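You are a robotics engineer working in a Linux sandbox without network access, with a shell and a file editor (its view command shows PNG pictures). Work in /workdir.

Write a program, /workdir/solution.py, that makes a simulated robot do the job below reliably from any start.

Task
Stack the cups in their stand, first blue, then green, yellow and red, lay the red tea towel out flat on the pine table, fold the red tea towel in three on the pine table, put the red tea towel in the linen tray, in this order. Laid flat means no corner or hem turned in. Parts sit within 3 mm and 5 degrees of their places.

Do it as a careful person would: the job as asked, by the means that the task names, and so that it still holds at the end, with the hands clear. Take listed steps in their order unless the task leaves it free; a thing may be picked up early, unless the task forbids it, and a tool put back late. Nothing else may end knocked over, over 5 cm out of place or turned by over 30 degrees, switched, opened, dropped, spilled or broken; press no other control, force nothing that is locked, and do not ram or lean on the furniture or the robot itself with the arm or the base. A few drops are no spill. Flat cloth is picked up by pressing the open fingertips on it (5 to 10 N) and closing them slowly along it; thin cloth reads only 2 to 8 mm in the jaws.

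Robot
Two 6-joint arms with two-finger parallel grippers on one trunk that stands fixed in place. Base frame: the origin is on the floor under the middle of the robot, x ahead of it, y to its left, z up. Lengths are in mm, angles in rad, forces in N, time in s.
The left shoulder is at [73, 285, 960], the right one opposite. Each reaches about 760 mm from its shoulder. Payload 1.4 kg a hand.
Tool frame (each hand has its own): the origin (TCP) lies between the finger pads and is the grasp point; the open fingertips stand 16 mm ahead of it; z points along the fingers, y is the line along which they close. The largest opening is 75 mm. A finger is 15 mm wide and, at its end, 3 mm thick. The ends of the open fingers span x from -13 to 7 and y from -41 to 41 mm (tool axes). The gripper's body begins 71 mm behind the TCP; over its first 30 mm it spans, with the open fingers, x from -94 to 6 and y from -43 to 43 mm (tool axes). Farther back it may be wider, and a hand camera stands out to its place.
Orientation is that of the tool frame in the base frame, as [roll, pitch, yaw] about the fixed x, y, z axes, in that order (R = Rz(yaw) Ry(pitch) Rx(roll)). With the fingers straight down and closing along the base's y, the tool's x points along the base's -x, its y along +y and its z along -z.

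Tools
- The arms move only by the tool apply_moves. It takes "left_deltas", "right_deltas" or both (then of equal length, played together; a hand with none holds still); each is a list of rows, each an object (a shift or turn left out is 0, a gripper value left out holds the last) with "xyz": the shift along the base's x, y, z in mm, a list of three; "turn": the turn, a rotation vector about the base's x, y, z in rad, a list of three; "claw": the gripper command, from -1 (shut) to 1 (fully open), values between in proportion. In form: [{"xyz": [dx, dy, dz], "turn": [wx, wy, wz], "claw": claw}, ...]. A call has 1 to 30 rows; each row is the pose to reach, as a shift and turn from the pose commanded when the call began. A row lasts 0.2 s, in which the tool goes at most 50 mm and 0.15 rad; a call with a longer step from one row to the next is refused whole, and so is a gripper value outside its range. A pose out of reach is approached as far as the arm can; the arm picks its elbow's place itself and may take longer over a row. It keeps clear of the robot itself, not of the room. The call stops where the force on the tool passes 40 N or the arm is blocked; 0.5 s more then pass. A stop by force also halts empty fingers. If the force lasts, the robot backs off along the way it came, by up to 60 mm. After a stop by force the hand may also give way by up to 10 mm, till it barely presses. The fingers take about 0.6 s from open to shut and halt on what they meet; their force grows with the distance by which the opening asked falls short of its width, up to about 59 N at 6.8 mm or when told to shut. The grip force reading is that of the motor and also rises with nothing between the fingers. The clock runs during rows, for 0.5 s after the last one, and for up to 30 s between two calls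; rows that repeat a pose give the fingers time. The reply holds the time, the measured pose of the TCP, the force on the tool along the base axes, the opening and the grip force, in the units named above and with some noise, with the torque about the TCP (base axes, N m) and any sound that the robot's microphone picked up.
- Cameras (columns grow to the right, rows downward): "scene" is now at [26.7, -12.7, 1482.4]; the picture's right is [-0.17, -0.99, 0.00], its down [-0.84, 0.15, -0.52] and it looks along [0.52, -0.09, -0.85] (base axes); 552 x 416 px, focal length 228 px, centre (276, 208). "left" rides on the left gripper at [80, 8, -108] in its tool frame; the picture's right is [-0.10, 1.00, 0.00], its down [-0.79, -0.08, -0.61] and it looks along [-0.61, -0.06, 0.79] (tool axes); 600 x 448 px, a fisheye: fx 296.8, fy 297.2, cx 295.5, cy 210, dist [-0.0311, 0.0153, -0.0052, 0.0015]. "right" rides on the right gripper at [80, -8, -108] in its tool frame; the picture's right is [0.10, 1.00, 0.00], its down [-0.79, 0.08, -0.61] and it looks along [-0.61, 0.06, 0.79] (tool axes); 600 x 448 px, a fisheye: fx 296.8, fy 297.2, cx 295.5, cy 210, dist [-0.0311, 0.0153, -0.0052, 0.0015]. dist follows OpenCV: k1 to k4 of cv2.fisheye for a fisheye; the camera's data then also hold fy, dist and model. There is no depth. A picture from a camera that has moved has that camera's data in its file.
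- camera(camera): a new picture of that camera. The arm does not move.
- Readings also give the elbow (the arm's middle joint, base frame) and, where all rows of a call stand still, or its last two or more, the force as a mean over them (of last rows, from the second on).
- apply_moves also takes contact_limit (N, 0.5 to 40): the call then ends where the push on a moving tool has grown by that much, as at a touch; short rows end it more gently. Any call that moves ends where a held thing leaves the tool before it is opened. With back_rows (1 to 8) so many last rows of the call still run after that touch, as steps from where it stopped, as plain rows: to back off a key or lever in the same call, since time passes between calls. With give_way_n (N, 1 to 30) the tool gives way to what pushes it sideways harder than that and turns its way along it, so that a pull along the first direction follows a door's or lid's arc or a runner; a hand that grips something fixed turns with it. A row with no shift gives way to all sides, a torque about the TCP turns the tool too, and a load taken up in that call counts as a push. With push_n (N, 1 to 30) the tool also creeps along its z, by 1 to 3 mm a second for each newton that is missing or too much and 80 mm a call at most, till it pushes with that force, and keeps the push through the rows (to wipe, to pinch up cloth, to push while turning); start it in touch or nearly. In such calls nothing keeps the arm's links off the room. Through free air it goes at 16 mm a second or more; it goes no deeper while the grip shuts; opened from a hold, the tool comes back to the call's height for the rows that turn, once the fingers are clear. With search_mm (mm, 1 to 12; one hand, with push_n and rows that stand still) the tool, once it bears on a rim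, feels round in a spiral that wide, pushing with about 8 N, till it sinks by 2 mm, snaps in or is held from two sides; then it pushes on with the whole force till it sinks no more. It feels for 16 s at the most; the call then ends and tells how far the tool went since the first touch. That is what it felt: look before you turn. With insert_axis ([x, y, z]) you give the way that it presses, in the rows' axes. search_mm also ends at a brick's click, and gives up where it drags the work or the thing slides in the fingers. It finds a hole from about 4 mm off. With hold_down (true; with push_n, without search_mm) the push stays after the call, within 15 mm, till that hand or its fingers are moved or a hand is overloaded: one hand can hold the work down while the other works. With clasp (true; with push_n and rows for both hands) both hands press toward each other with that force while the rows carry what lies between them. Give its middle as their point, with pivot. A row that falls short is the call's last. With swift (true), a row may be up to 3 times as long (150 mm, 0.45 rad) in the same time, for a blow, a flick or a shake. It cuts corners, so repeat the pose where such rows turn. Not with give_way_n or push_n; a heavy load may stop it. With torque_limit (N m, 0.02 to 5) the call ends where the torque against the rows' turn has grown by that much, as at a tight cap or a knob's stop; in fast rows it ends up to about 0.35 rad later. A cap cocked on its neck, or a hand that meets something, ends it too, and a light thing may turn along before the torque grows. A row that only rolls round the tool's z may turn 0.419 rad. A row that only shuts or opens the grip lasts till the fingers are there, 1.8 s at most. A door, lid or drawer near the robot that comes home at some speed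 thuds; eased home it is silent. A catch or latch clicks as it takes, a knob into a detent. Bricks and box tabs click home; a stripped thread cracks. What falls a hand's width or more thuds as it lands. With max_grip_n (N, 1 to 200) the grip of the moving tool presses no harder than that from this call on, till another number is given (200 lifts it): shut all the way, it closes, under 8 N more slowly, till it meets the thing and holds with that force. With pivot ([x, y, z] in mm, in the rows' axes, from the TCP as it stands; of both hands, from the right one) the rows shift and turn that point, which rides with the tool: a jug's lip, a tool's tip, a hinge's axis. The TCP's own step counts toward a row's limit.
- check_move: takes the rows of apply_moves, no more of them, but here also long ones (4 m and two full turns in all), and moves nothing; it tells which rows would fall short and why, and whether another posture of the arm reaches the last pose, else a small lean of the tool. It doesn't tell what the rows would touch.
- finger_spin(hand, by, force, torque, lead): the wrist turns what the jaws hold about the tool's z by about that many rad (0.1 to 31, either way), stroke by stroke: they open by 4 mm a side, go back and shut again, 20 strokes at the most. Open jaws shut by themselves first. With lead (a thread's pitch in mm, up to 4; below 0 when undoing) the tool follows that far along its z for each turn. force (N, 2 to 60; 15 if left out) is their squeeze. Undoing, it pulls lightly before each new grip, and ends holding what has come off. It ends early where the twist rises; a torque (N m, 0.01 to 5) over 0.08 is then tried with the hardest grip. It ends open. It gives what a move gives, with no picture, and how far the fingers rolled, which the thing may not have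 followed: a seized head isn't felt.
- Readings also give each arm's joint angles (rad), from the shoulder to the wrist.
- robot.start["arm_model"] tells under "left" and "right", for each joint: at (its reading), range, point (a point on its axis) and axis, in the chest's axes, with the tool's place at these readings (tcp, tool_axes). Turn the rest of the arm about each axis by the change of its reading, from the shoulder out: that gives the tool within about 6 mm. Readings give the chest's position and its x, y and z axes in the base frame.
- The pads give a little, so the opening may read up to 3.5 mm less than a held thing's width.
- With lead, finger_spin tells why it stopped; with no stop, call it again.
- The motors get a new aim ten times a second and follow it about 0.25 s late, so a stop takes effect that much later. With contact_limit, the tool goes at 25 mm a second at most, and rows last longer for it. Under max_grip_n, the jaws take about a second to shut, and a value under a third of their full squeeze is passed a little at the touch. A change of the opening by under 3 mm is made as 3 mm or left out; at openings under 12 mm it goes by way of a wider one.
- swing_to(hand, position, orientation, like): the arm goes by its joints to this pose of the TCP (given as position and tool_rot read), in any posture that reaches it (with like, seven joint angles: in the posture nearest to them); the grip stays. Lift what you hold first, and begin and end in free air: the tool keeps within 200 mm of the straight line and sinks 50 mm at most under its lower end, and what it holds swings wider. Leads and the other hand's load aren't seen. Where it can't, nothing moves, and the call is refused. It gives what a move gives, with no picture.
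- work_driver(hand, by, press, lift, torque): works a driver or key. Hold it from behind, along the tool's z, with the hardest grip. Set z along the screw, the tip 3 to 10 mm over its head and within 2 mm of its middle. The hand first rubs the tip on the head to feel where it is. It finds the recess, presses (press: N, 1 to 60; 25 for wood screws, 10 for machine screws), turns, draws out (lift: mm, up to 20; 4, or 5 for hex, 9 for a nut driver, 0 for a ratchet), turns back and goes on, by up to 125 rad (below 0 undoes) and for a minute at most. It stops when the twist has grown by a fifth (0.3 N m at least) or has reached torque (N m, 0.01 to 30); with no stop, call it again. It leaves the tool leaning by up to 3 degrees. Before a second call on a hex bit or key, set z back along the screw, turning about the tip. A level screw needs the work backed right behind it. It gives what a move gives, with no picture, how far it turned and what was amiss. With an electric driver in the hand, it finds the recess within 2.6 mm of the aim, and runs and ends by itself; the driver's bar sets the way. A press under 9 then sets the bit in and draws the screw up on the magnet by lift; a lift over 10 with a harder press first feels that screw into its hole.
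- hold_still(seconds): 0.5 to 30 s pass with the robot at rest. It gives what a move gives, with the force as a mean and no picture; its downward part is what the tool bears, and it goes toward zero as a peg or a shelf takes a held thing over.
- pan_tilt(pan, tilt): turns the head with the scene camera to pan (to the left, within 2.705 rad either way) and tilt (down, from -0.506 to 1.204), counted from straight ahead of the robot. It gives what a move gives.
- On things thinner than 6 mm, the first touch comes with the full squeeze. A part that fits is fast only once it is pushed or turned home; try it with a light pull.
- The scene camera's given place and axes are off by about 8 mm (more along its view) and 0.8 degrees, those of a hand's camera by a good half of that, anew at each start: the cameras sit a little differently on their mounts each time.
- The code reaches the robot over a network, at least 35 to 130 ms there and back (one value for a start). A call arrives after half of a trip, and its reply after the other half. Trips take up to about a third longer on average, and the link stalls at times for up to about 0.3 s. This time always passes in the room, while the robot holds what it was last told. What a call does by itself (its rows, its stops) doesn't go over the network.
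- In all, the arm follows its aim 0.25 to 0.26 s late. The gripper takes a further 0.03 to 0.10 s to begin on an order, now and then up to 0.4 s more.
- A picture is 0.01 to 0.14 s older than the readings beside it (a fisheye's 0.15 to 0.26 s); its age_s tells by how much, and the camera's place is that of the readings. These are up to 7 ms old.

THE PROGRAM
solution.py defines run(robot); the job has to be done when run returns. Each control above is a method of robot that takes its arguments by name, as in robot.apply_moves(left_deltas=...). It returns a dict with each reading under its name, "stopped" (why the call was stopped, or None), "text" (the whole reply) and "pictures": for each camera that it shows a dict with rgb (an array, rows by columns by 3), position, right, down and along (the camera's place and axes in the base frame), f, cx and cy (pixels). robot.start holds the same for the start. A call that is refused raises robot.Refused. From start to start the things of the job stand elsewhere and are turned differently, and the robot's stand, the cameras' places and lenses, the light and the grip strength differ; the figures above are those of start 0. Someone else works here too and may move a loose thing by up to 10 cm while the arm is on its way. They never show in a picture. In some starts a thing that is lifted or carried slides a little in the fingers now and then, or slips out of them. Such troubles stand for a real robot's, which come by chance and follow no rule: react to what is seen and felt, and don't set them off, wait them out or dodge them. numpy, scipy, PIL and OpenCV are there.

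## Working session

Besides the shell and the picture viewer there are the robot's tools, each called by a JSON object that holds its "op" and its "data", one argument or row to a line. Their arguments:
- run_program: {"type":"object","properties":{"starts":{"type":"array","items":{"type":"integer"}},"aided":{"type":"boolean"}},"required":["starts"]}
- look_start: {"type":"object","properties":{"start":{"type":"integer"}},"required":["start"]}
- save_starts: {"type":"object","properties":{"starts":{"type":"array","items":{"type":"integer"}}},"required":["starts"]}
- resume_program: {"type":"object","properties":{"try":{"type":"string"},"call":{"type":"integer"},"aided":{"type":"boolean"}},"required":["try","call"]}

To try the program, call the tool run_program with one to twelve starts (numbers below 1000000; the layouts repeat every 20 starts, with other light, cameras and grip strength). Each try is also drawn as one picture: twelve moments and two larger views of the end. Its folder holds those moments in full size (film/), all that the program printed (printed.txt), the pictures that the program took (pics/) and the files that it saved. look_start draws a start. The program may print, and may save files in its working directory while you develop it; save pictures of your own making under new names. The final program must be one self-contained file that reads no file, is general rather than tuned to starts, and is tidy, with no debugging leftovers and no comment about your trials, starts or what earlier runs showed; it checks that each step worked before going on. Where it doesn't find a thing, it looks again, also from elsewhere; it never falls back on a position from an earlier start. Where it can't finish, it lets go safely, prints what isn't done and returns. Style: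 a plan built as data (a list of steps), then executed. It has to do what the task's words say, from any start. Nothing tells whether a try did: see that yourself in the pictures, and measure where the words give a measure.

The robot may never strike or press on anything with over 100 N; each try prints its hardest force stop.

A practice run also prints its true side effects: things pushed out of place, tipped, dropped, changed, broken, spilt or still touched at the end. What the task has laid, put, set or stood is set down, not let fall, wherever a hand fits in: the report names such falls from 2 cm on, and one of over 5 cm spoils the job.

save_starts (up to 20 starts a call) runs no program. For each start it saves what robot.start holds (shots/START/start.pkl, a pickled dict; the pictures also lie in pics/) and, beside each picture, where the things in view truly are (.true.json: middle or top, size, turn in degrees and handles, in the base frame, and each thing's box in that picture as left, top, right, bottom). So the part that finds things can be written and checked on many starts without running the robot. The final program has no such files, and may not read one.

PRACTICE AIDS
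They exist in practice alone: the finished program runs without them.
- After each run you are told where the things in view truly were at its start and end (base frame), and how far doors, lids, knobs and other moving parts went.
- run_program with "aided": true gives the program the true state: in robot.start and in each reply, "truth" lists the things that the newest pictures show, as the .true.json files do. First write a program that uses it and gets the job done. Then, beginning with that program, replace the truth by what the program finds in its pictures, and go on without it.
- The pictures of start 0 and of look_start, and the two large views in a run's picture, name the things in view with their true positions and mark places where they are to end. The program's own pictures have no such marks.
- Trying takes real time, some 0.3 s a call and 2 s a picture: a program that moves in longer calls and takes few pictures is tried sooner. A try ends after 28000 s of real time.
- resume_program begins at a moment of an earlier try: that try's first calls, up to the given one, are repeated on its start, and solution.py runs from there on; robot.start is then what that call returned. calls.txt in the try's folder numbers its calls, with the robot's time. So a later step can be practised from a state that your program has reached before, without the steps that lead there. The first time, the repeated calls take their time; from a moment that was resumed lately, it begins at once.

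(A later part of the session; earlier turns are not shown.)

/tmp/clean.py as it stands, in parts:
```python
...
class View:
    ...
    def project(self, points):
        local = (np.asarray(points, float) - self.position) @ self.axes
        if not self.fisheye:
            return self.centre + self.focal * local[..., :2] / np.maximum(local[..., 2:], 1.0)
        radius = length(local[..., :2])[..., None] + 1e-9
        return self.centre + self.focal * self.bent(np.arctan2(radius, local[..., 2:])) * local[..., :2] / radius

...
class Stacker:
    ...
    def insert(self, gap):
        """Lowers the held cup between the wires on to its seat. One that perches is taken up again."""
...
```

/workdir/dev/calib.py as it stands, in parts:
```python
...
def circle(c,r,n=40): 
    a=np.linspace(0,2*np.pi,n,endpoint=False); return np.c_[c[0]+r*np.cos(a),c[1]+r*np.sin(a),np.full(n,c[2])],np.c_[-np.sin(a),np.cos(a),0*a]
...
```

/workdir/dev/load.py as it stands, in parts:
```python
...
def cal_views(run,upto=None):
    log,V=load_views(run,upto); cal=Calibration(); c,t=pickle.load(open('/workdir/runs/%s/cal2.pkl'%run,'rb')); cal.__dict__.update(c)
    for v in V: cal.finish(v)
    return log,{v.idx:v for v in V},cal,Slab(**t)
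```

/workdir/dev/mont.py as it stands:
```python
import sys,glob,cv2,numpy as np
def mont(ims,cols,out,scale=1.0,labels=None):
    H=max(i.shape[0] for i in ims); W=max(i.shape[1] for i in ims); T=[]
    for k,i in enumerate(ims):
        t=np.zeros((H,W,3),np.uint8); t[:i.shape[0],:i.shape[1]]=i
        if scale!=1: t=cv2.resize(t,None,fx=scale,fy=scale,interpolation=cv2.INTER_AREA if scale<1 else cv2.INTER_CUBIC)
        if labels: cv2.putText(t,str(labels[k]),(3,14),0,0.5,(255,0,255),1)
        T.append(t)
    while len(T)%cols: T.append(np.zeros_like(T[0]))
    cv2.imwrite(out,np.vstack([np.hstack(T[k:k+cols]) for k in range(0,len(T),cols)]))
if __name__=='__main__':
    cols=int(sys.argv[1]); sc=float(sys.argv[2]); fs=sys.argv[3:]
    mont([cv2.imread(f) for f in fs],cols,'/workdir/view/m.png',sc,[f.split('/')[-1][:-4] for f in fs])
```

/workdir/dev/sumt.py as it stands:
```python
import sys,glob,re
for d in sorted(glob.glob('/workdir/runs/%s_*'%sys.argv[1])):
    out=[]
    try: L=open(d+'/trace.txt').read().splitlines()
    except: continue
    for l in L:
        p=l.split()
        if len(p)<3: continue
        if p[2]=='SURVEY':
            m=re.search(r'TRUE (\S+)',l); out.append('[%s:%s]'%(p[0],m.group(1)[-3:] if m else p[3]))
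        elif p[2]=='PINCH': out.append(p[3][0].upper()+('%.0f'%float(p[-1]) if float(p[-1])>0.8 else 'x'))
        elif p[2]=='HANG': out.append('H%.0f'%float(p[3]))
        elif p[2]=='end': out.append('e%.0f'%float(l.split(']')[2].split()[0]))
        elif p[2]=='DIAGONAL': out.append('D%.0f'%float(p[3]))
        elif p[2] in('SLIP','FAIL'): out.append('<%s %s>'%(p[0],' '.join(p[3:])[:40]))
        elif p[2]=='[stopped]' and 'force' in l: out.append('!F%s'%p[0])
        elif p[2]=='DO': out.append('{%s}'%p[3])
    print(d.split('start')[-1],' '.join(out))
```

View /workdir/view/m.png

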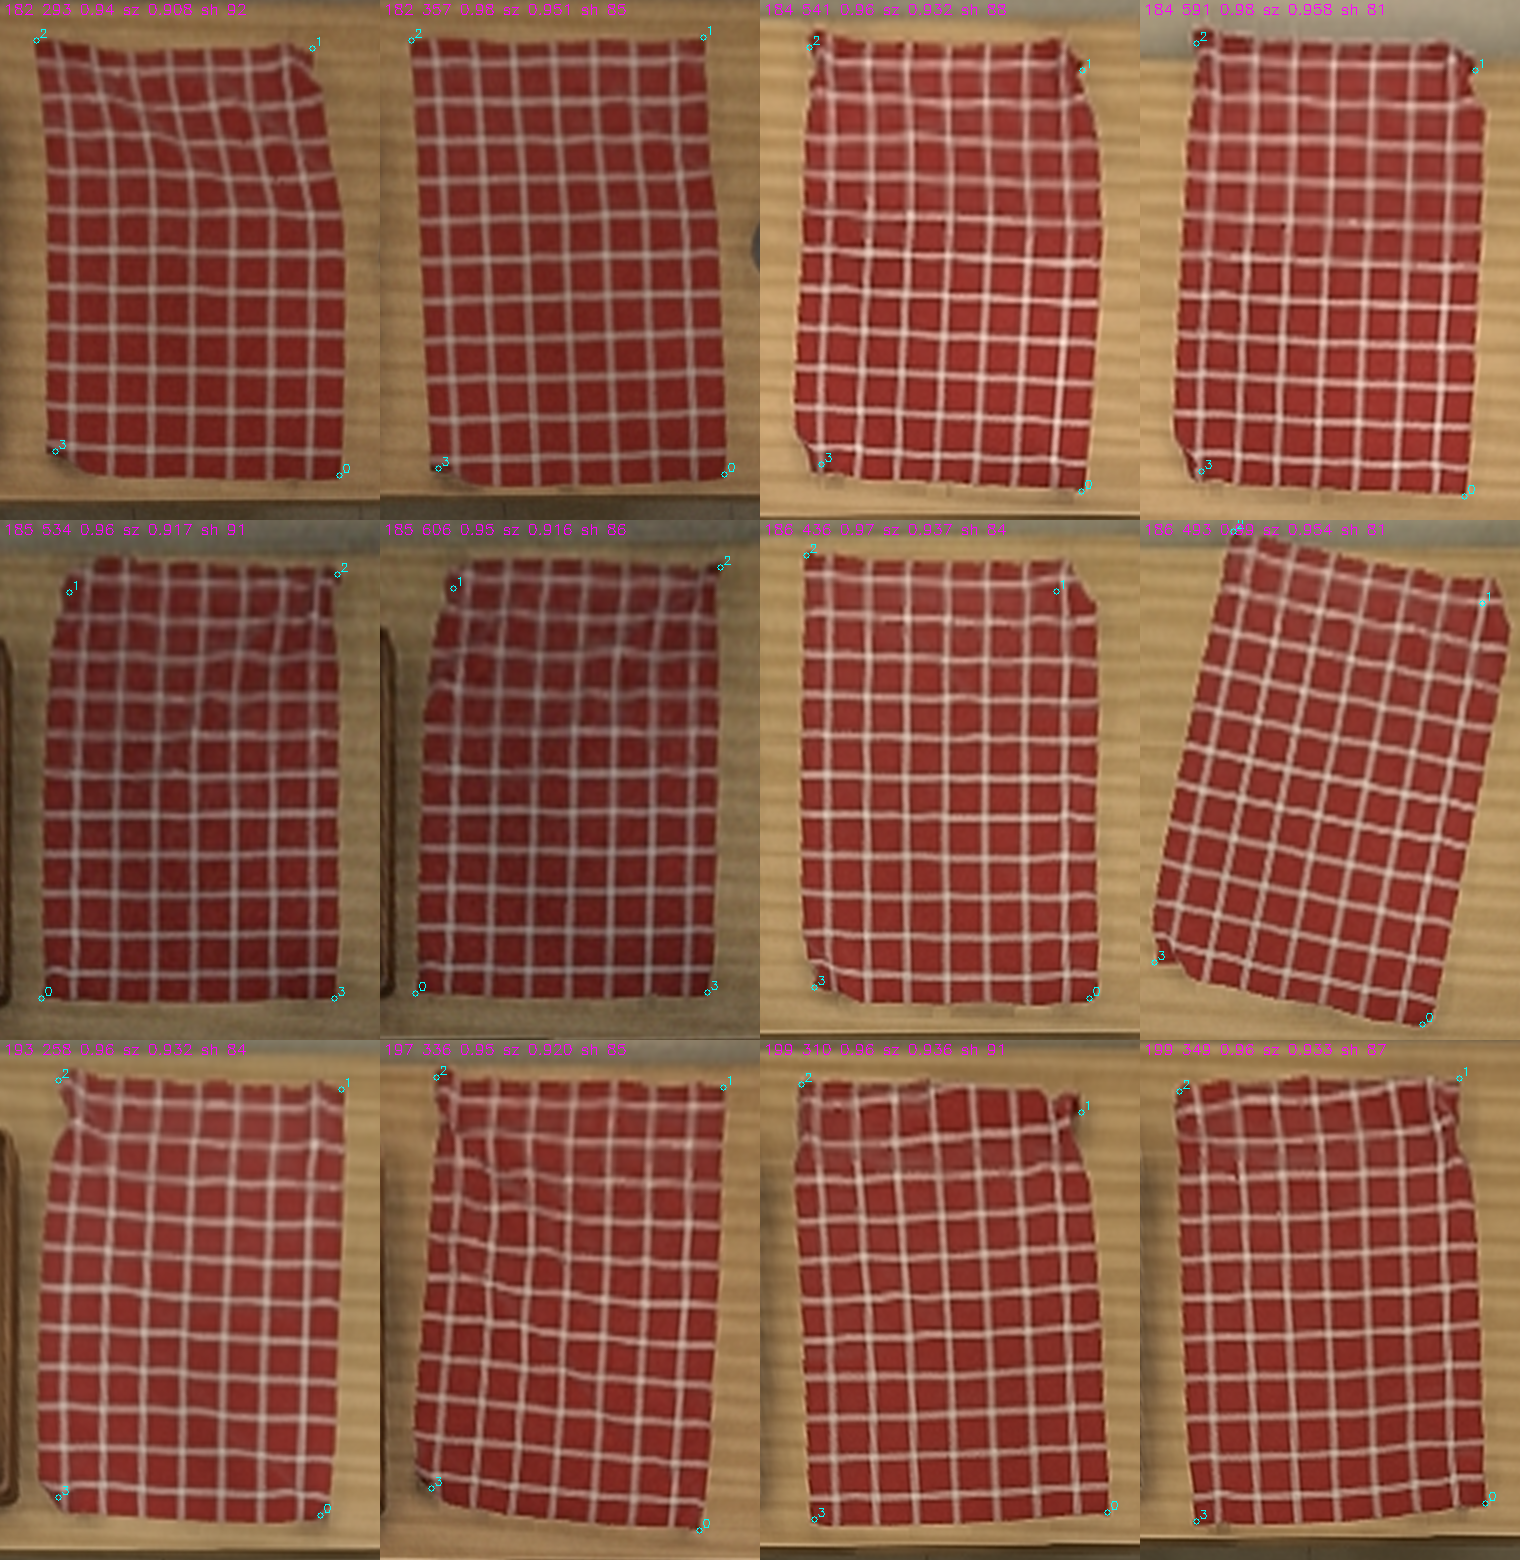

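```bash
cd /workdir && diff src_bak_042/i_pinching.py src/i_pinching.py; diff src_bak_042/k_towel.py src/k_towel.py | head -150; python3 dev/sumt.py 042 2>&1 | cut -c1-900
```

```text
5d4
< OTHER = {"left": "right", "right": "left"}
62a62
>         joining = self.holders == {OTHER[hand]}
70a71,72
>             if joining and cost < least:
>                 cost += 0.03 * max(10 - arm_gap(hand, q, self.arms[OTHER[hand]].goal), 0)
211,212c213,214
<     def wipe(self, hand, spot, shift, force):
<         """Draws the cloth over the table with the shut fingertips."""
---
>     def wipe(self, hand, spot, shift, force, opening=WIPE_OPENING):
>         """Draws the cloth along with the fingertips."""
216c218
<         self.glide({hand: spot.by(45 * UP)}, opening=WIPE_OPENING)
---
>         self.glide({hand: spot.by(45 * UP)}, opening=opening)
221c223
<             self.stroke({hand: shift}, force, *[WIPE_OPENING] * int(length(shift) / 8 + 2))
---
>             self.stroke({hand: shift}, force, *[opening] * int(length(shift) / 8 + 2))
10,11c10,11
< FLAW, MENDS, MOST_TRIES = 9.5, 4, 60
< CREASE_INSET, RIB_OPENING, RIB_AHEAD = 30.0, 75.0, 14.0
---
> FLAW, MENDS, MOST_TRIES, PATIENCE = 9.5, 4, 60, 3600.0
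> CREASE_INSET, RIB_OPENING, RIB_AHEAD, DRAW_FORCE = 30.0, 75.0, 14.0, 6.0
319,322c319,322
<     def lies_in_tray(self, outline):
<         sides = np.sort(2 * outline.rectangle().half)
<         trace("TRAY", self.room.tray.outside(outline.border).max(), sides, self.room.tray.local(outline.points.mean(0)))
<         return self.room.tray.outside(outline.border).max() < 12 and 0.28 < outline.size < 0.42 and sides[1] > 260
---
>     def lies_in_tray(self, outline, slack=0.0):
>         trace("TRAY", self.room.tray.outside(outline.border).max(), outline.size, 2 * outline.packet().half, outline.shortfall(PACKET_HALF), truth_text())
>         return (self.room.tray.outside(outline.border).max() < slack and outline.shortfall(PACKET_HALF) < 25 + slack
>                 and 2 * outline.packet().half[1] > TOWEL_WIDTH - 8 - slack)
330a331,332
>             if self.rig.clock > PATIENCE:
>                 break
352a355
>                 print("Trying again:", slip)
410c413
<             point = tray.world([x, 9.0], TOUCH_Z + height)
---
>             point = tray.world([x, 6.0], TOUCH_Z + height)
415,416c418,419
<         hands.carry(over(last + hang + 14, hang + 10), over(last + 56, 72), over(last + 88, 14), over(last + 2, 10), step=16.0)
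<         hands.smooth_out({"left": -1.3 * heading(tray.yaw)}, RIB_OPENING, 3.0)
---
>         hands.carry(over(last + hang + 14, hang + 10), over(last + 56, 72), over(last + 88, 16), over(last + 2, 16), step=16.0)
>         hands.smooth_out({"left": -1.3 * heading(tray.yaw)}, RIB_OPENING, SMOOTH_FORCE)
418a422,435
>     def draw_straight(self, outline):
>         """Draws the towel in the tray toward the near wall by its end, which also pulls out
>         what is left of the rib."""
>         tray = self.room.tray
>         border = tray.local(outline.border)
>         hem = border[border[:, 0] < border[:, 0].min() + 70]
>         side = np.clip((hem[:, 1].min() + hem[:, 1].max()) / 2, -15, 15)
>         end = hem[np.abs(hem[:, 1] - side) < 45, 0].max(initial=24 - TRAY_HALF[0])
>         trace("draw", end, side)
>         spot = Spot(tray.world([end + 24, side], TRAY_FLOOR + 6), tray.yaw, play=deg(13))
>         self.hands.hover({"left": spot})
>         self.hands.wipe("left", spot, rot_z(tray.yaw) @ [10 - TRAY_HALF[0] - end, -side / 2, 0], DRAW_FORCE, RIB_OPENING)
>         self.hands.park()
> 
420c437
<         for _ in range(4):
---
>         for _ in range(3):
422,424c439
<             if self.lies_in_tray(outline):
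<                 return
<             if not self.lies_folded(outline, 4.0):
---
>             if self.room.tray.outside(outline.points.mean(0)) < 0 or not self.lies_folded(outline, 4.0):
429a445
>                 print("Trying again:", slip)
430a447,455
>         for slack in (0.0, 3.0, 6.0):
>             view = self.rig.look("scene")
>             self.worker.follow_stock(view)
>             outline = self.outline(view, replace(self.room.tray, half=TRAY_HALF + 60, top=TRAY_FLOOR + 10))
>             if outline and self.lies_in_tray(outline, slack):
>                 return
>             if not outline or outline.shortfall(PACKET_HALF) > 60 or slack == 6:
>                 break
>             self.draw_straight(outline)
152 [169:.22] {crown} L4 [181:.24] R3 [191:.22] L3 D384 [209:.19] Rx Rx Rx Rx <267 the fingers do not catch the towel> [278:.17] {crown} L9 [290:.17] R2 [300:.24] Lx Lx Lx Lx <356 the fingers do not catch the towel> [384:.28] {crown} Lx Lx Lx <432 the fingers do not catch the towel> [451:.28] {crown} Lx Lx Lx <499 the fingers do not catch the towel> [518:.28] {crown} Lx Lx Lx <566 the fingers do not catch the towel> [585:.28] {crown} Lx Lx Lx <633 the fingers do not catch the towel> [652:.28] {crown} Lx Lx Lx <700 the fingers do not catch the towel> [719:.28] {crown} Lx Lx Lx <767 the fingers do not catch the towel> [786:.28] {crown} Lx Lx Lx <834 the fingers do not catch the towel> [853:.28] {crown} Lx Lx Lx <901 the fingers do not catch the towel> [920:.28] {crown} Lx Lx Lx <968 the fingers do not catch the towel> [987:.28] {crown} Lx Lx Lx <1035 the fingers do not catch the towel> [10
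153 <103 the right hand was stopped on its way> [222:.20] {crown} L3 [234:.24] R3 [244:.27] L3 D438 [262:.29] {crown} L2 [274:.34] R2 [284:.19] L2 D383 [304:.33] R2 D496 [324:.51] e256 {toward} L3 R2 H211 [342:.58] e270 {away} L2 R2 H226 [362:.99] e283 {toward} L2 R2 H233 [381:.54] e273 {away} L2 R3 H227 [401:.98] e284 {mend} <403 the left hand has no room to wipe> [407:.98] [408:.98] L2 R2 [434:.36] [435:.36] L4 [453:.33]
154 <102 the yellow cup is not where it was> [202:.19] {crown} L3 [214:.24] R3 [224:.25] L2 D489 [244:.48] e263 {toward} L2 R2 H224 [263:.70] e285 {away} L2 R2 H207 [282:.96] e280 {toward} L2 R2 H239 [302:.58] e240 {away} L2 R2 H218 [323:.99] [324:.99] L2 R2 [350:.37] [351:.37] L4 [368:.34]
155 <107 the yellow cup is not where it was> [208:.22] {crown} L3 [220:.27] R2 [230:.29] L2 D466 [249:.47] e263 {toward} L2 R2 H225 [268:.67] e285 {away} L2 R2 H220 [287:.98] [288:.98] L3 R2 [314:.36] [315:.36] L4 [332:.34]
156 [151:.21] {crown} L8 [163:.24] R2 [173:.26] L4 D383 [191:.17] R2 D402 [208:.48] e0 {crown} L2 [220:.29] R2 [230:.30] L2 D461 [249:.50] e259 {toward} L2 R2 H213 [268:.52] e257 {away} L2 R2 H209 [288:.93] e277 {mend} [297:.96] e281 {mend} <299 the right hand has no room to wipe> [303:.96] e282 {toward} L3 R2 H227 [322:.56] e270 {away} L3 R3 H210 [342:.96] e286 {mend} [351:.98] e290 {mend} [360:.99] [361:.99] L2 R2 [387:.35] [388:.35] L4 [405:.33]
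157 [193:.21] {crown} L3 [205:.26] R3 [215:.19] L3 D345 [232:.24] R2 D443 [250:.44] e236 {toward} L2 R2 H178 [268:.45] e238 {away} L3 R3 H212 [289:.99] [290:.99] L3 R2 [316:.37] [317:.37] L5 [334:.29]
158 <166 the red cup has slipped in the fingers> [222:.19] {crown} L3 [234:.22] R4 [244:.25] Lx L3 D353 [270:.24] R2 D440 [288:.54] e277 {toward} L2 R2 H236 [307:.61] e278 {away} L2 R8 H217 [326:.92] e289 {toward} L2 R2 H225 [345:.64] e275 {away} L2 R3 H237 [366:.99] e287 {mend} [375:.00] [376:.00] L2 R2 [402:.36] [403:.36] L8 [420:.33] L5 [437:.25] [438:.25] {crown} L2 [450:.38] R1 [460:.31] L2 D489 [480:.50] e0 {crown} L6 [492:.35] R3 [502:.20] L3 D360 [519:.27] R3 D390 [537:.23] L3 D391 <552 no two opposite corners were found> [559:.16] {crown} L4 [571:.23] R4 [581:.32] L3 D401 [598:.28] {crown} L3 [610:.26] R2 [620:.34] L2 D461 [639:.28] {crown} L3 [651:.23] R4 <660 time limit>
159 <130 the right hand was stopped on its way> <175 the yellow cup has slipped in the finger> [267:.23] {crown} L3 [279:.26] R2 [289:.37] L2 D469 [308:.52] e279 {toward} L2 R3 H209 [326:.58] e280 {away} L2 R2 H214 [345:.00] [346:.00] L2 R2 [371:.36] [372:.36] L5 [389:.32] L5 [407:.28] [408:.28] {crown} L2 [420:.39] R3 [430:.27] L4 D435 [448:.51] e240 {toward} L2 R2 H220 [469:.50] e273 {away} L2 R2 H228 [489:.97] e289 {mend} <491 the right hand has no room to wipe> [495:.97] e288 {toward} L2 R2 H219 [513:.52] e279 {away} L2 R2 H208 [532:.99] [533:.99] L2 R2 [557:.36] [558:.36] L4 [575:.34]
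163 [184:.21] {crown} L4 [196:.24] R3 [206:.21] L2 D386 [224:.24] R4 D406 [241:.33] e0 {crown} L2 [253:.28] R3 [263:.24] L4 D406 [280:.47] e247 {toward} L2 R2 H224 [300:.58] e268 {away} L2 R2 H223 [320:.96] e284 {mend} [329:.97] e286 {mend} [338:.97] e288 {toward} L2 R3 H223 [356:.58] e279 {away} L2 R2 H216 [375:.98] [376:.98] L2 R2 [402:.37] [403:.37] L4 [420:.33]
169 <36 the right hand was stopped on its way> <179 the right hand was stopped on its way> <251 the fingers missed the yellow cup> [347:.21] {crown} L5 [359:.22] R2 [369:.22] L2 D383 [387:.17] R4 D334 [404:.21] L3 D414 [421:.37] e0 {crown} L3 [433:.27] R4 [443:.32] L3 D387 [461:.26] R5 D392 [479:.20] L3 D384 <494 no two opposite corners were found> [501:.18] {crown} L6 [513:.21] R2 [524:.13] Lx L3 D340 [563:.21] R2 D403 [580:.28] {crown} L3 [592:.25] R3 [602:.20] L4 D391 [620:.17] R2 D466 [639:.48] e270 {toward} L2 R2 H227 [658:.68] e273 {away} L2 Rx R3 H209 [687:.98] [688:.98] L2 R2 [714:.37] [715:.37] L4 <728 time limit>
171 [31:.21] L6 [236:.16] {crown} L6 [248:.19] [250:.19] L3 [260:.19] R2 [275:.22] L4 D381 [293:.31] R2 D461 [312:.57] e283 {toward} L2 R2 H221 [331:.63] e281 {away} L2 R2 H219 [351:.98] e287 {mend} [360:.99] [361:.99] L2 R2 [385:.36] [386:.36] L4 [403:.34]
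180 <35 the fingers missed the yellow cup> <92 the right hand was stopped on its way> <212 the right hand was stopped on its way> <350 the right hand was stopped on its way> [438:.22] {crown} L4 [450:.25] R3 [460:.25] L2 D413 [477:.42] e248 {toward} L2 R6 H198 [496:.58] e279 {away} L2 R3 H232 [516:.82] e211 {toward} Lx R3 L2 H168 [549:.46] e237 {away} L2 R3 H195 [572:.80] e214 {toward} L2 R3 <590 the towel slipped> [597:.29] {crown} L3 [609:.32] R2 [619:.34] L4 D462 [638:.29] {crown} L4 [650:.26] R2 [660:.21] L4 D390 [678:.16] R2 D407 [695:.45] e269 {toward} Lx R2 L2 H214 [723:.59] e237 {away} L2 R2 H183 [743:.89] e287 {toward} L2 R3 H226 [761:.47] e246 {away} L2 R3 H197 <774 time limit>
```

```bash
cd /workdir && cat dev/pics.py; python3 dev/pics.py 4 0.65 048_start182:311-311 048_start182:327-327 048_start184:552-552 048_start184:568-568 048_start185:536-536 048_start185:624-624 048_start186:454-454 048_start186:479-479 048_start193:260-260 048_start197:338-338 048_start197:347-347 048_start199:351-351
```

```text
# pics.py cols scale RUN_startN:first-last ... : raw pictures
import sys; sys.path.insert(0,'/workdir/dev')
from load import *
ims=[];lab=[]
for a in sys.argv[3:]:
    run,calls=a.split(':'); S=set()
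    for c in calls.split(','):
        c=[int(x) for x in c.split('-')]; S|=set(range(c[0],c[-1]+1))
    log,V=load_views(run,S)
    for v in V: ims.append(cv2.resize(v.rgb[...,::-1],(600,448))); lab.append('%s %d %s'%(run[-3:],v.idx,v.name))
mont(ims,int(sys.argv[1]),'/workdir/view/m.png',float(sys.argv[2]),lab)
```

View /workdir/view/m.png

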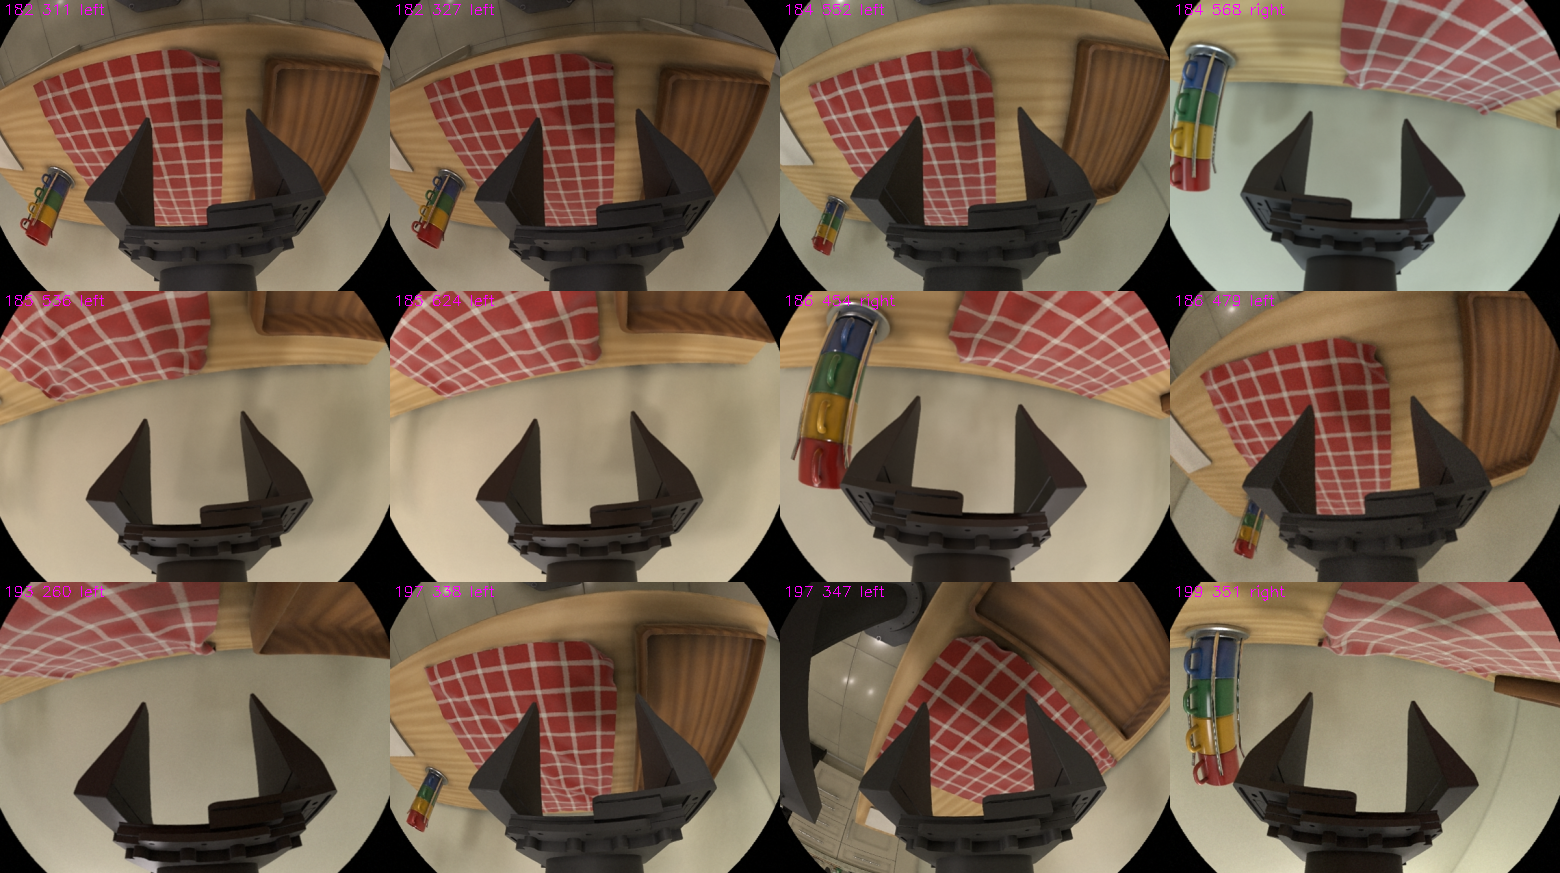

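```bash
cd /workdir && cat > dev/zoomc.py <<'EOF'
# zoomc.py RUN_startN:call:cornerindex ... : zoom on a true corner in a picture
import sys; sys.path.insert(0,'/workdir/dev')
from load import *
ims=[];lab=[]
for a in sys.argv[1:]:
    run,call,k=a.split(':'); call=int(call); k=int(k)
    log,V,cal,table=cal_views(run,{call})
    v=V[call]
    t=[t for t in v.truth or [] if 'towel' in t['name']][0]
    c=np.array(t['own_corners'][k],float)
    p=v.project(c[None])[0]
    r=45
    im=cv2.getRectSubPix(np.ascontiguousarray(v.rgb[...,::-1]),(2*r,2*r),(float(p[0]),float(p[1])))
    im=cv2.resize(im,(380,380),interpolation=cv2.INTER_CUBIC)
    im=np.clip(im*1.3,0,255).astype(np.uint8)
    cv2.circle(im,(190,190),3,(255,255,0),1)
    ims.append(im); lab.append('%s %d z%d'%(run[-3:],call,c[2]))
mont(ims,4,'/workdir/view/m.png',1,lab)
EOF
python3 dev/zoomc.py 048_start182:311:3 048_start182:318:3 048_start182:343:3 048_start182:350:3 048_start184:552:3 048_start184:559:3 048_start184:577:3 048_start184:584:3 048_start197:338:3 048_start197:347:3 048_start186:479:3 048_start186:486:3 048_start185:536:1 048_start185:624:1 048_start186:454:1 048_start184:568:1
```

```text
(no output)
```

View /workdir/view/m.png

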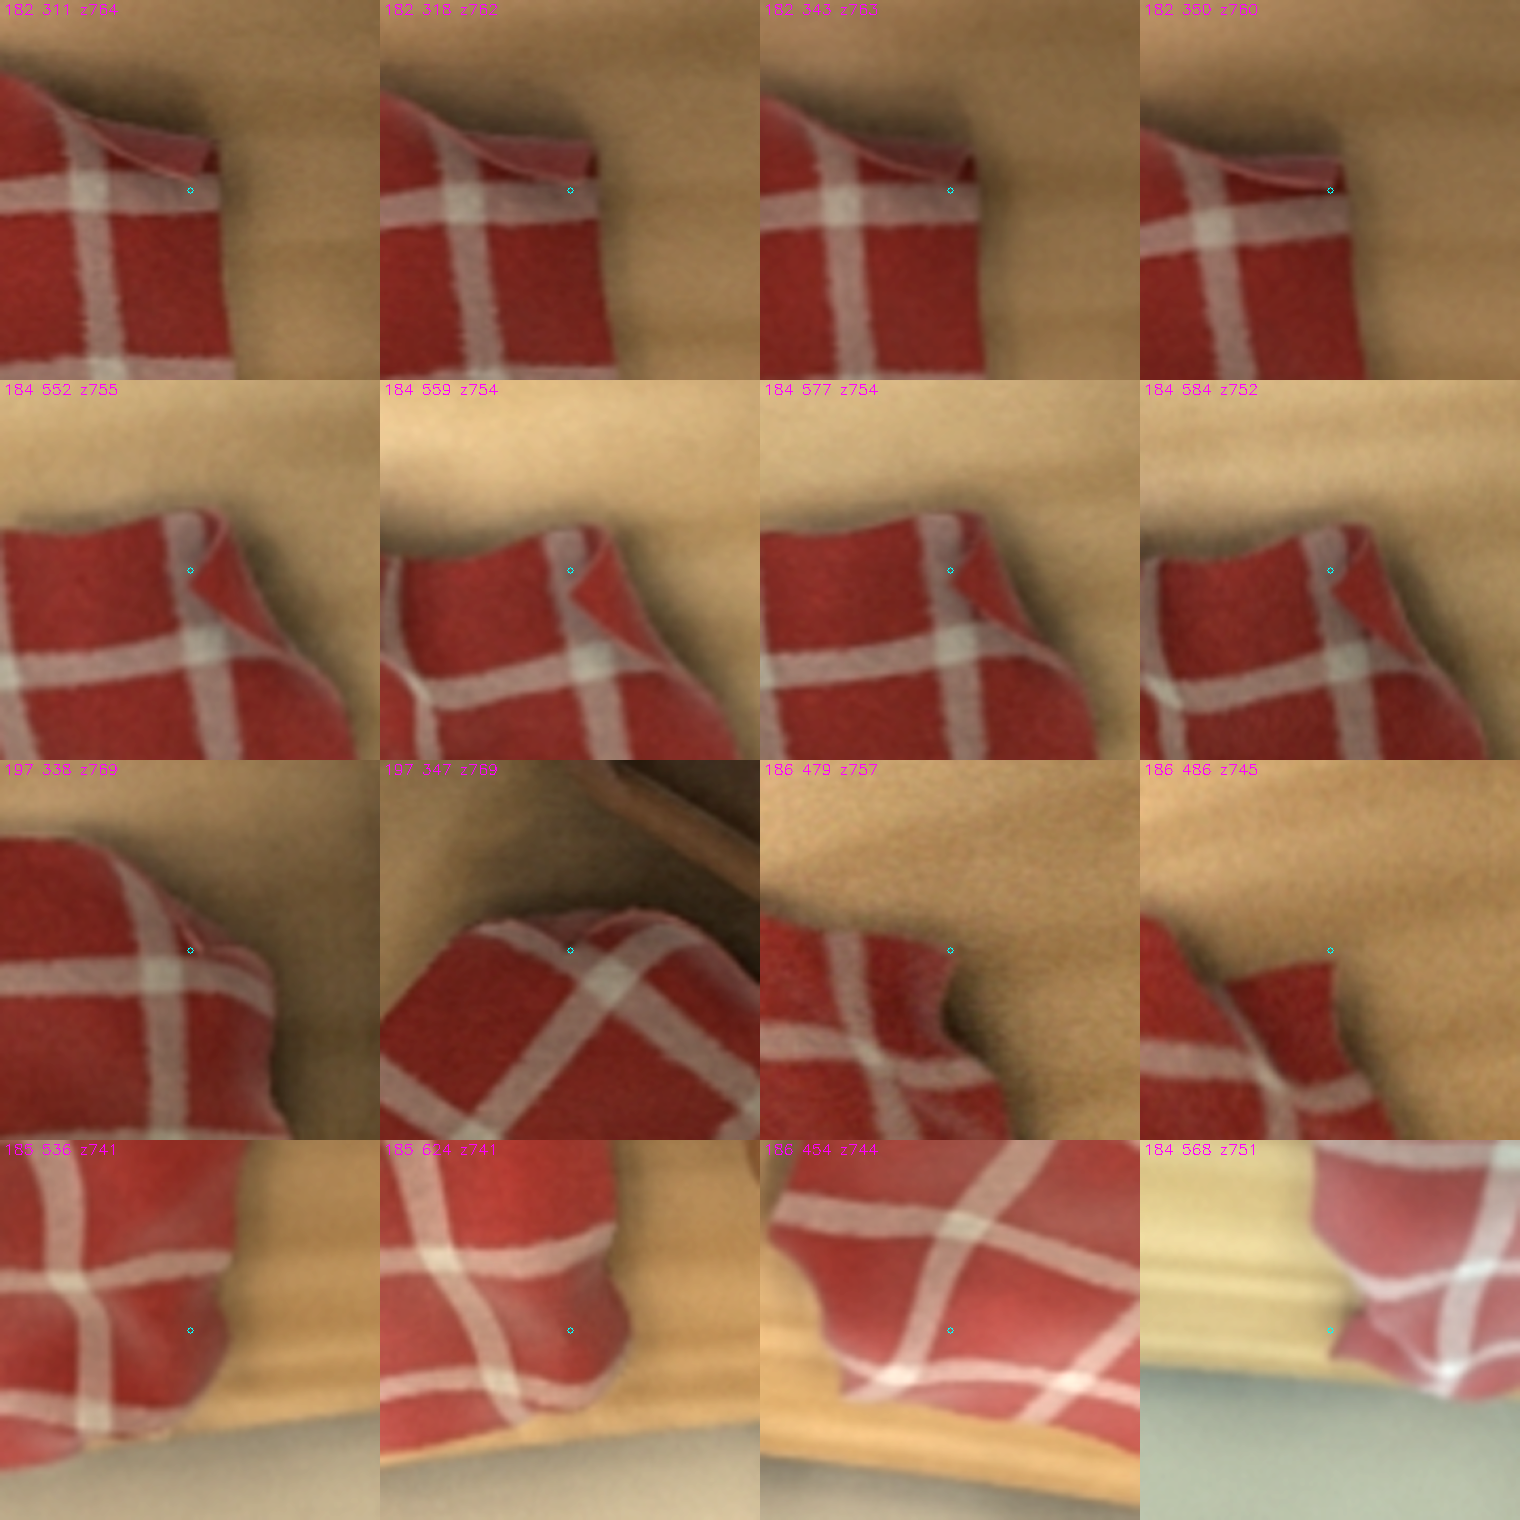

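```bash
cd /workdir && cat dev/aways.py | head -40; cat dev/harness.py | head -90; ls runs | sed 's/_start.*//' | uniq -c | tail -14
```

```text
# aways.py RUN [skip]: the towel after each lay-out or mend
import sys,re; sys.path.insert(0,'/workdir/dev')
from load import *
ims=[];lab=[]; skip=int(sys.argv[2]) if len(sys.argv)>2 else 0; kinds=sys.argv[3:] or ['away']
for d in sorted(glob.glob('/workdir/runs/%s_*'%sys.argv[1])):
    run=d.split('/')[-1]; L=[l.split() for l in open(d+'/trace.txt').read().splitlines()]; items=[]; want=None
    for i,p in enumerate(L):
        if len(p)>3 and p[2]=='DO': want=p[3]
        if len(p)>3 and p[2]=='SURVEY' and want in kinds:
            if float(p[3])>0.7: items.append((int(p[0]),want))
            want=None
    if not items: continue
    log,V,cal,table=cal_views(run,{n for n,_ in items})
    for b,kind in items:
        v=V[b]; o=Outline(v,Slab(table.centre,table.yaw,table.half+30,CLOTH_Z)); c=o.rectangle().centre; s=1.4
        ys=np.arange(c[1]+182,c[1]-182,-s); xs=np.arange(c[0]+259,c[0]-259,-s)
        g=np.dstack([*np.meshgrid(xs,ys,indexing='ij'),np.full((len(xs),len(ys)),742.)]); px=v.project(g).astype(np.float32)
        im=cv2.remap(v.rgb[...,::-1],px[...,0],px[...,1],cv2.INTER_CUBIC).copy(); t=[t for t in v.truth or [] if 'towel' in t['name']]
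        P=lambda c:(int((ys[0]-c[1])/s),int((xs[0]-c[0])/s))
        for k,c in enumerate(t[0]['own_corners'] if t else []):
            p=P(c); cv2.circle(im,p,3,(255,255,0),1); cv2.putText(im,'%d'%(c[2]-741),(p[0]+3,p[1]-3),0,0.4,(255,255,0),1)
        f=o.flaw(TOWEL_HALF); cv2.circle(im,P(f.place),6,(0,255,0),1)
        ims.append(im); lab.append('%s %d %s %.2f f%.1f'%(run[-3:],b,kind[0],t[0]['lies_open'] if t else o.size,f.gap))
print(len(ims)); mont(ims[skip:skip+24],6,'/workdir/view/m.png',1,lab[skip:skip+24])

import pickle as _pk, os as _os, copy as _copy, sys as _sys, traceback as _tb
np.set_printoptions(precision=2,suppress=True,linewidth=200)
SPY=[None]
def _plain(x):
    if isinstance(x,(Body,Slab)): return (type(x).__name__,{k:_plain(v) for k,v in x.__dict__.items()})
    if isinstance(x,dict): return {k:_plain(v) for k,v in x.items()}
    return _copy.deepcopy(x)
def _unplain(x):
    if isinstance(x,tuple) and len(x)==2 and isinstance(x[0],str) and x[0] in('Body','Slab','Cup'): return globals()[x[0]](**x[1])
    if isinstance(x,dict): return {k:_unplain(v) for k,v in x.items()}
    return x
class Spy:
    """dev only: records every call, and the worker's state after it"""
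    def __init__(s,robot):
        s._r=robot; s.start=robot.start; s.Refused=robot.Refused; s.log=open('log.pk2','wb'); _pk.dump((0,'start',{},robot.start),s.log); s.limit=1e9; s.n=0; s.truth=robot.start.get('truth'); s.w=None; s.states={}; s.extra={}
        SPY[0]=s; s.file=open('trace.txt','w'); s.clock=0
    def snap(s):
        w=s.w
        if w is None or w.room is None: return
        s.states[s.n]=dict(cal=_plain(w.rig.calibration.__dict__),arms={h:_plain({k:v for k,v in a.__dict__.items() if k!='calibration'}) for h,a in w.arms.items()},
            room=_plain({k:v for k,v in w.room.__dict__.items() if k not in('grid','heap')}),heap=tuple(i.astype(np.int16) for i in np.nonzero(w.room.heap))+(w.room.heap[w.room.heap>0].astype(np.uint8),),extra=_plain(s.extra))
    def __getattr__(s,name):
        f=getattr(s._r,name)
        def call(**kw):
            s.snap(); s.n+=1
            
            if s.clock>s.limit: raise KeyboardInterrupt
            r=f(**kw); _pk.dump((s.n,name,kw,r),s.log); s.clock=r.get('clock',s.clock)
            if r.get('truth') and r.get('pictures'): s.truth=r['truth']
            if r.get('stopped'): trace('[stopped]',r['stopped'][:150])
            return r
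        return call
    def save(s):
        s.snap(); s.log.close(); _pk.dump(s.states,open('states.pkl','wb')); s.file.close()
        if s.w and s.w.room: _pk.dump((s.w.rig.calibration.__dict__,s.w.room.table.__dict__),open('cal2.pkl','wb'))
def begin(robot,run=None,call=None):
    spy=Spy(robot)
    if run: spy.start=_pk.load(open('/workdir/runs/013_start12/log.pkl','rb'))[0][2] if 'left_position' not in robot.start else robot.start
    w=spy.w=Worker(spy)
    if run:
        st=_pk.load(open('/workdir/runs/%s/states.pkl'%run,'rb'))[call]; spy.n=call; spy.extra=_unplain(st['extra'])
        w.rig.calibration.__dict__.update(st['cal'])
        for h in HANDS: w.arms[h].__dict__.update(st['arms'][h])
        room=_unplain(st['room']); w.room=Room(room['table']); w.room.__dict__.update(room); w.room.heap[st['heap'][:2]]=st['heap'][2]
    return spy,w
def guarded(spy,f):
    try: f()
    except Failure as e: print('FAIL',e); trace('FAIL',e)
    except KeyboardInterrupt: print('TIME LIMIT'); trace('FAIL','time limit')
    except Exception: print(_tb.format_exc()[-1500:])
    finally:
        import resource; trace('END','MB',resource.getrusage(resource.RUSAGE_SELF).ru_maxrss//1024,'cpu',resource.getrusage(resource.RUSAGE_SELF).ru_utime); spy.save()
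def T(name): return [t for t in SPY[0].truth or [] if name in t['name']]
def err(rig,h):
    a=rig.arms[h]; p,R=a.pose; g,G=a.pose_at(a.goal)
    return 'pos %s err %s rot %s F %s open %.1f'%(p.round(1),(p-g).round(1),np.degrees(turn_of(R@G.T)).round(1),a.force,a.opening)
def _dots(im,px,col,s=1,o=(0,0),r=1):
    for u in (np.asarray(px).reshape(-1,2)-o+.5)*s-.5:
        if np.all(np.abs(u)<5000): cv2.circle(im,tuple(np.round(u*8).astype(int)),int(r*8),col,-1,cv2.LINE_AA,3)
def _b(b): return '%s y%.0f t%.1f m%.2f'%(b.position.round(1),np.degrees(b.yaw),np.degrees(b.tilt),b.match)
def trace(tag,*a):
    n=SPY[0].n if SPY[0] else 0
    views=[x for x in a if isinstance(x,View)]
    print(n,'%.0fs'%SPY[0].clock,tag,*[_b(x) if isinstance(x,Body) else (str(x.round(1)).replace('\n','') if isinstance(x,np.ndarray) else round(x,2) if isinstance(x,float) else x) for x in a if not isinstance(x,View)],file=SPY[0].file,flush=True)
    if views and tag=='side':
        v=views[0]; B=[x for x in a if isinstance(x,Body)]; c=np.round(v.project(B[1].position+75*UP)).astype(int); o=np.clip(c-[70,110],0,[460,228])
        im=cv2.resize(v.rgb[o[1]:o[1]+220,o[0]:o[0]+140,::-1],None,fx=3,fy=3,interpolation=cv2.INTER_CUBIC)
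        _dots(im,outline(v,B[0].world(CUP_BODY),30)[1],(255,255,255),3,o); _dots(im,v.project(B[1].world(wire_points(np.arange(151,0,-12.)))),(255,0,255),3,o)
        cv2.imwrite('t%03d_side.jpg'%n,im[::-1,::-1])
    if views and tag in('see','both'):
        v=views[0]; im=cv2.resize(v.rgb[...,::-1],None,fx=2,fy=2,interpolation=cv2.INTER_CUBIC); B=[x for x in a if isinstance(x,Body)]
        _dots(im,outline(v,B[1].world(CUP_BODY),40)[1],(255,255,255),2); _dots(im,v.project(B[1].world(HANDLE_LINE)),(255,0,255),2); _dots(im,v.project(B[1].world(CUP_MOUTH[::3])),(255,255,0),2)
        if tag=='both': _dots(im,v.project(B[3].world(wire_points(np.arange(151,0,-10.)))),(255,0,255),2); _dots(im,v.project(B[3].world(STAND_DISC[:48:2])),(255,0,0),2)
        cv2.imwrite('t%03d_%s.jpg'%(n,tag),im[:600,200:1000])
START=int((_os.getcwd().split('start')[-1]).split('_')[0]) if 'start' in _os.getcwd() else int(_os.environ.get('V',0))
FAKE='fake' in _sys.argv[0]
def truth_text():
    t=T('towel') if SPY[0] else None
    if not t: return ''
    t=t[0]; c=np.array(t['own_corners'],float)
    return 'TRUE %.2f top %d %s sides %s'%(t['lies_open'],t['top_z'],str(c.round().astype(int).tolist()).replace(' ',''),length(c-np.roll(c,-1,0)).round().astype(int))
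      1 035
      1 036
      1 037
      1 038
     12 039
      6 040
      6 041
     12 042
      1 043
      1 044
      1 045
      1 046
      1 047
     12 048
```

```bash
cd /workdir && awk '$1>=204 && $1<=293' runs/048_start182/trace.txt | cut -c1-250
```

```text
204 371s tinge [ 500.6 -170.6  740. ] [0.39, 0.01, 0.32]
204 371s tinge [356.9   1.6 740. ] [0.0, 0.0, 0.0]
204 371s tinge [392.7 -98.5 740. ] [0.0, 0.0, 0.0]
204 371s standspots []
204 371s SURVEY 0.19 [163.9 232.5] 156.04 96.51 lane 64.0 TRUE 0.19 top 810 [[491,53,741],[442,-93,742],[469,-147,761],[581,-10,741]] sides [154  63 178 110]
204 371s DO crown
208 380s pressed pos [500.9 -45.9 769.3] err [ 0.9 -2.   5.8] rot [-0.6 -0.1 -0.3] F [ 0.5 -1.2  7.6] open 49.8
209 383s pinched pos [502.6 -49.1 766.9] err [ 2.6 -5.2  3.5] rot [-1.4 -0.4 -0.2] F [-1.6  1.2  5.6] open 4.2
210 384s PINCH left 50.0 3.0 False roll -9 lean 26 elbow 0.99 4.2
216 403s SURVEY 0.28 [310.2 188.6] 103.26 87.94 lane 64.0 TRUE 0.29 top 815 [[398,126,744],[637,58,750],[649,116,761],[568,152,741]] sides [249  60  91 172]
218 408s sharpen right [402.9 128.7 742. ] [4.3 7.3 0. ]
221 412s pressed pos [418.  143.6 766.1] err [-1.2  1.2  2.8] rot [0.2 0.5 0.3] F [ 1.2  2.1 14.2] open 45.9
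222 418s pinched pos [419.7 144.6 765.9] err [0.4 2.2 2.5] rot [ 0.5 -0.   0.1] F [-0.1  0.5 13.7] open 2.8
223 419s PINCH right 46.0 9.0 False roll 26 lean 29 elbow 1.06 2.8
226 431s SURVEY 0.37 [492.8 152.7] 107.01 95.41 lane 64.0 TRUE 0.29 top 935 [[611,-12,935],[390,73,755],[362,189,741],[517,4,747]] sides [297 120 241 211]
228 435s sharpen left [349.9 188.  742. ] [ -5.5 -10.2   0. ]
231 439s pressed pos [363.7 167.4 764.1] err [-0.1 -0.1  2.1] rot [ 0.   0.  -0.1] F [-0.6  1.5 11.8] open 45.9
232 441s pinched pos [361.4 162.3 765. ] err [-2.4 -5.1  3. ] rot [-1.   0.7 -0.1] F [-0.6 -0.2 13.5] open 4.8
233 442s PINCH left 46.0 9.0 False roll 2 lean 1 elbow 1.78 2.5
234 447s stretch 380.0 379.83 2.5 2.8
235 448s stretch 406.0 404.84 2.5 2.8
236 450s stretch 432.0 425.31 2.5 2.8
237 450s stretch 458.0 444.56 2.5 2.8
238 452s stretch 484.0 457.61 2.5 2.8
238 452s DIAGONAL 457.61 TRUE 0.29 top 936 [[611,-12,936],[389,73,755],[362,189,741],[517,4,747]] sides [299 120 241 212]
239 452s peek
245 473s tinge [ 508.6 -182.6  740. ] [0.67, 0.26, 0.81]
245 473s tinge [332.9  29.6 740. ] [0.0, 0.0, 0.0]
245 473s tinge [265.4 301.8 740. ] [0.0, 0.0, 0.0]
245 473s standspots [[-7.2 -2.7  0. ]]
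245 473s SURVEY 0.35 [200.8 503.1] 393.86 100.78 lane 64.0 TRUE 0.37 top 801 [[428,-81,741],[513,316,754],[300,371,760],[486,156,741]] sides [406 220 285 244]
245 473s end -36.0 [427.7 -75.4 742. ] [494.8 156.1 742. ] 240.93 [ 48.3 153.2]
245 473s DO toward
247 479s sharpen left [494.5 154.5 742. ] [-10.6  48.2   0. ]
248 479s sharpen right [427.7 -75.4 742. ] [ 0.7 -5.8  0. ]
248 479s SLIP the towel is not where it was
252 487s tinge [ 508.6 -182.6  740. ] [0.69, 0.27, 0.81]
252 487s tinge [332.9  29.6 740. ] [0.0, 0.0, 0.0]
252 487s tinge [265.4 301.8 740. ] [0.0, 0.0, 0.0]
252 487s standspots [[-7.2 -2.7  0. ]]
252 487s SURVEY 0.34 [200.9 502.1] 388.77 100.64 lane 64.0 TRUE 0.37 top 801 [[428,-81,741],[513,316,754],[300,371,760],[486,156,741]] sides [406 220 285 244]
252 487s end -36.0 [427.4 -75.4 742. ] [494.9 155.7 742. ] 240.72 [ 48.3 152.4]
252 487s DO toward
254 493s sharpen left [494.5 155.6 742. ] [-9.6 48.   0. ]
255 493s sharpen right [427.4 -75.4 742. ] [ 4.2 -4.9  0. ]
258 497s pressed pos [482.  133.8 761.7] err [ 2.7 -1.2 -0.7] rot [-0. -0. -0.] F [-4.   1.6  9.6] open 45.9 pos [430.2 -55.7 764.1] err [-0.4 -0.7  2.1] rot [-0.1  0.1  0.1] F [-0.3  0.4 12.4] open 45.9
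259 499s pinched pos [478.3 119.6 762.1] err [ 5.4  6.7 -0.3] rot [ 1.4 -0.8 -0. ] F [ 0.1  1.5 10.8] open 7.3 pos [433.8 -43.5 764.8] err [ -3.3 -10.5   2.8] rot [-2.3  1.   0.2] F [-2.3 -2.  11.1] open 1.7
260 500s PINCH left 46.0 9.0 True roll -9 lean 6 elbow 1.15 2.2
260 500s PINCH right 46.0 9.0 True roll 51 lean 0 elbow 1.07 1.7
261 505s stretch 138.16 137.78 2.2 1.7
262 507s stretch 164.16 167.55 2.2 1.7
263 508s stretch 190.16 190.8 2.2 1.7
264 509s stretch 216.16 202.94 2.2 1.7
265 510s stretch 242.16 207.12 2.2 1.7
265 510s HANG 209.12
266 510s peek
272 528s tinge [ 504.6 -178.6  740. ] [0.56, 0.31, 0.79]
272 528s tinge [256.8 -26.2 740. ] [0.0, 0.0, 0.0]
272 528s tinge [401.   69.5 740. ] [0.0, 0.0, 0.0]
272 528s standspots [[-11.2   1.3   0. ]]
272 528s SURVEY 0.62 [334.5 298.2] 154.21 73.13 lane 64.0 TRUE 0.63 top 771 [[373,-7,754],[532,-42,751],[545,216,763],[347,179,742]] sides [163 259 203 188]
272 528s end 0.0 [532.2 -37.6 742. ] [552.4 223.7 742. ] 262.0 [103.5  82. ]
272 528s DO away
274 536s sharpen left [552.2 223.4 742. ] [ 1.5 -7.2  0. ]
275 536s sharpen right [532.2 -37.6 742. ] [ 9.2 -5.6  0. ]
278 540s pressed pos [539.6 193.8 760.6] err [-0.8  0.8 -2.5] rot [0.4 0.1 0. ] F [-2.5 -0.8 10.3] open 45.9 pos [529.4 -16.8 763.9] err [0.8 1.8 0.5] rot [ 0.4 -0.4  0.1] F [ 1.1  1.9 12.4] open 45.4
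279 542s pinched pos [538.4 182.3 760.8] err [-0.3 12.2 -2.3] rot [2.4 0.7 0. ] F [-2.2  3.3  8.6] open 1.7 pos [528.9  -0.8 764.2] err [-1.5 -5.2  0.8] rot [-1.1  0.9 -0. ] F [-1.5 -2.5  8.8] open 1.7
280 543s PINCH left 46.0 9.0 True roll -12 lean 15 elbow 1.08 1.7
280 543s PINCH right 46.0 9.0 True roll 34 lean 27 elbow 0.98 1.7
281 549s stretch 153.68 154.6 1.7 1.7
282 550s stretch 179.68 180.37 1.7 1.7
283 552s stretch 205.68 208.75 1.7 1.7
284 552s stretch 231.68 224.92 1.7 1.7
285 554s stretch 257.68 229.87 1.7 1.7
285 554s HANG 231.87
286 554s peek
286 554s away 724.84 714.84 10.0 231.87
289 567s smooth pos [704.1 179.1 763. ] err [ 0.4 -1.9  1.5] rot [-0.3 -0.2 -0.4] F [-6.9  1.   4.8] open 1.7 pos [704.  -51.  766.9] err [1.2 3.5 6.3] rot [ 0.6 -0.2  0.3] F [0.4 1.  6.6] open 1.7
290 568s smoothed pos [700.4 189.8 758.4] err [ -3.3 -14.3  -3.1] rot [-1.2  0.4 -1.5] F [ 4.5 -2.4  2.5] open 46.2 pos [698.6 -67.  765. ] err [-4.2 10.5  4.4] rot [1.3 0.9 0.6] F [4.2 4.6 4.9] open 45.9
293 576s tinge [ 508.6 -178.6  740. ] [0.65, 0.24, 0.84]
293 576s tinge [252.8 -58.2 740. ] [0.0, 0.0, 0.0]
293 576s tinge [277.1 125.7 740. ] [0.0, 0.0, 0.0]
293 576s standspots [[-7.2  1.3  0. ]]
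293 576s SURVEY 0.91 [437.9 306. ] 30.56 99.67 lane 64.0 TRUE 0.94 top 764 [[285,-102,742],[712,-75,741],[720,201,745],[309,182,764]] sides [428 276 412 286]
293 576s end 180.0 [310.1 185.2 742. ] [286.5 -99.3 742. ] 285.46 [128.  105.6]
293 576s DO mend
```

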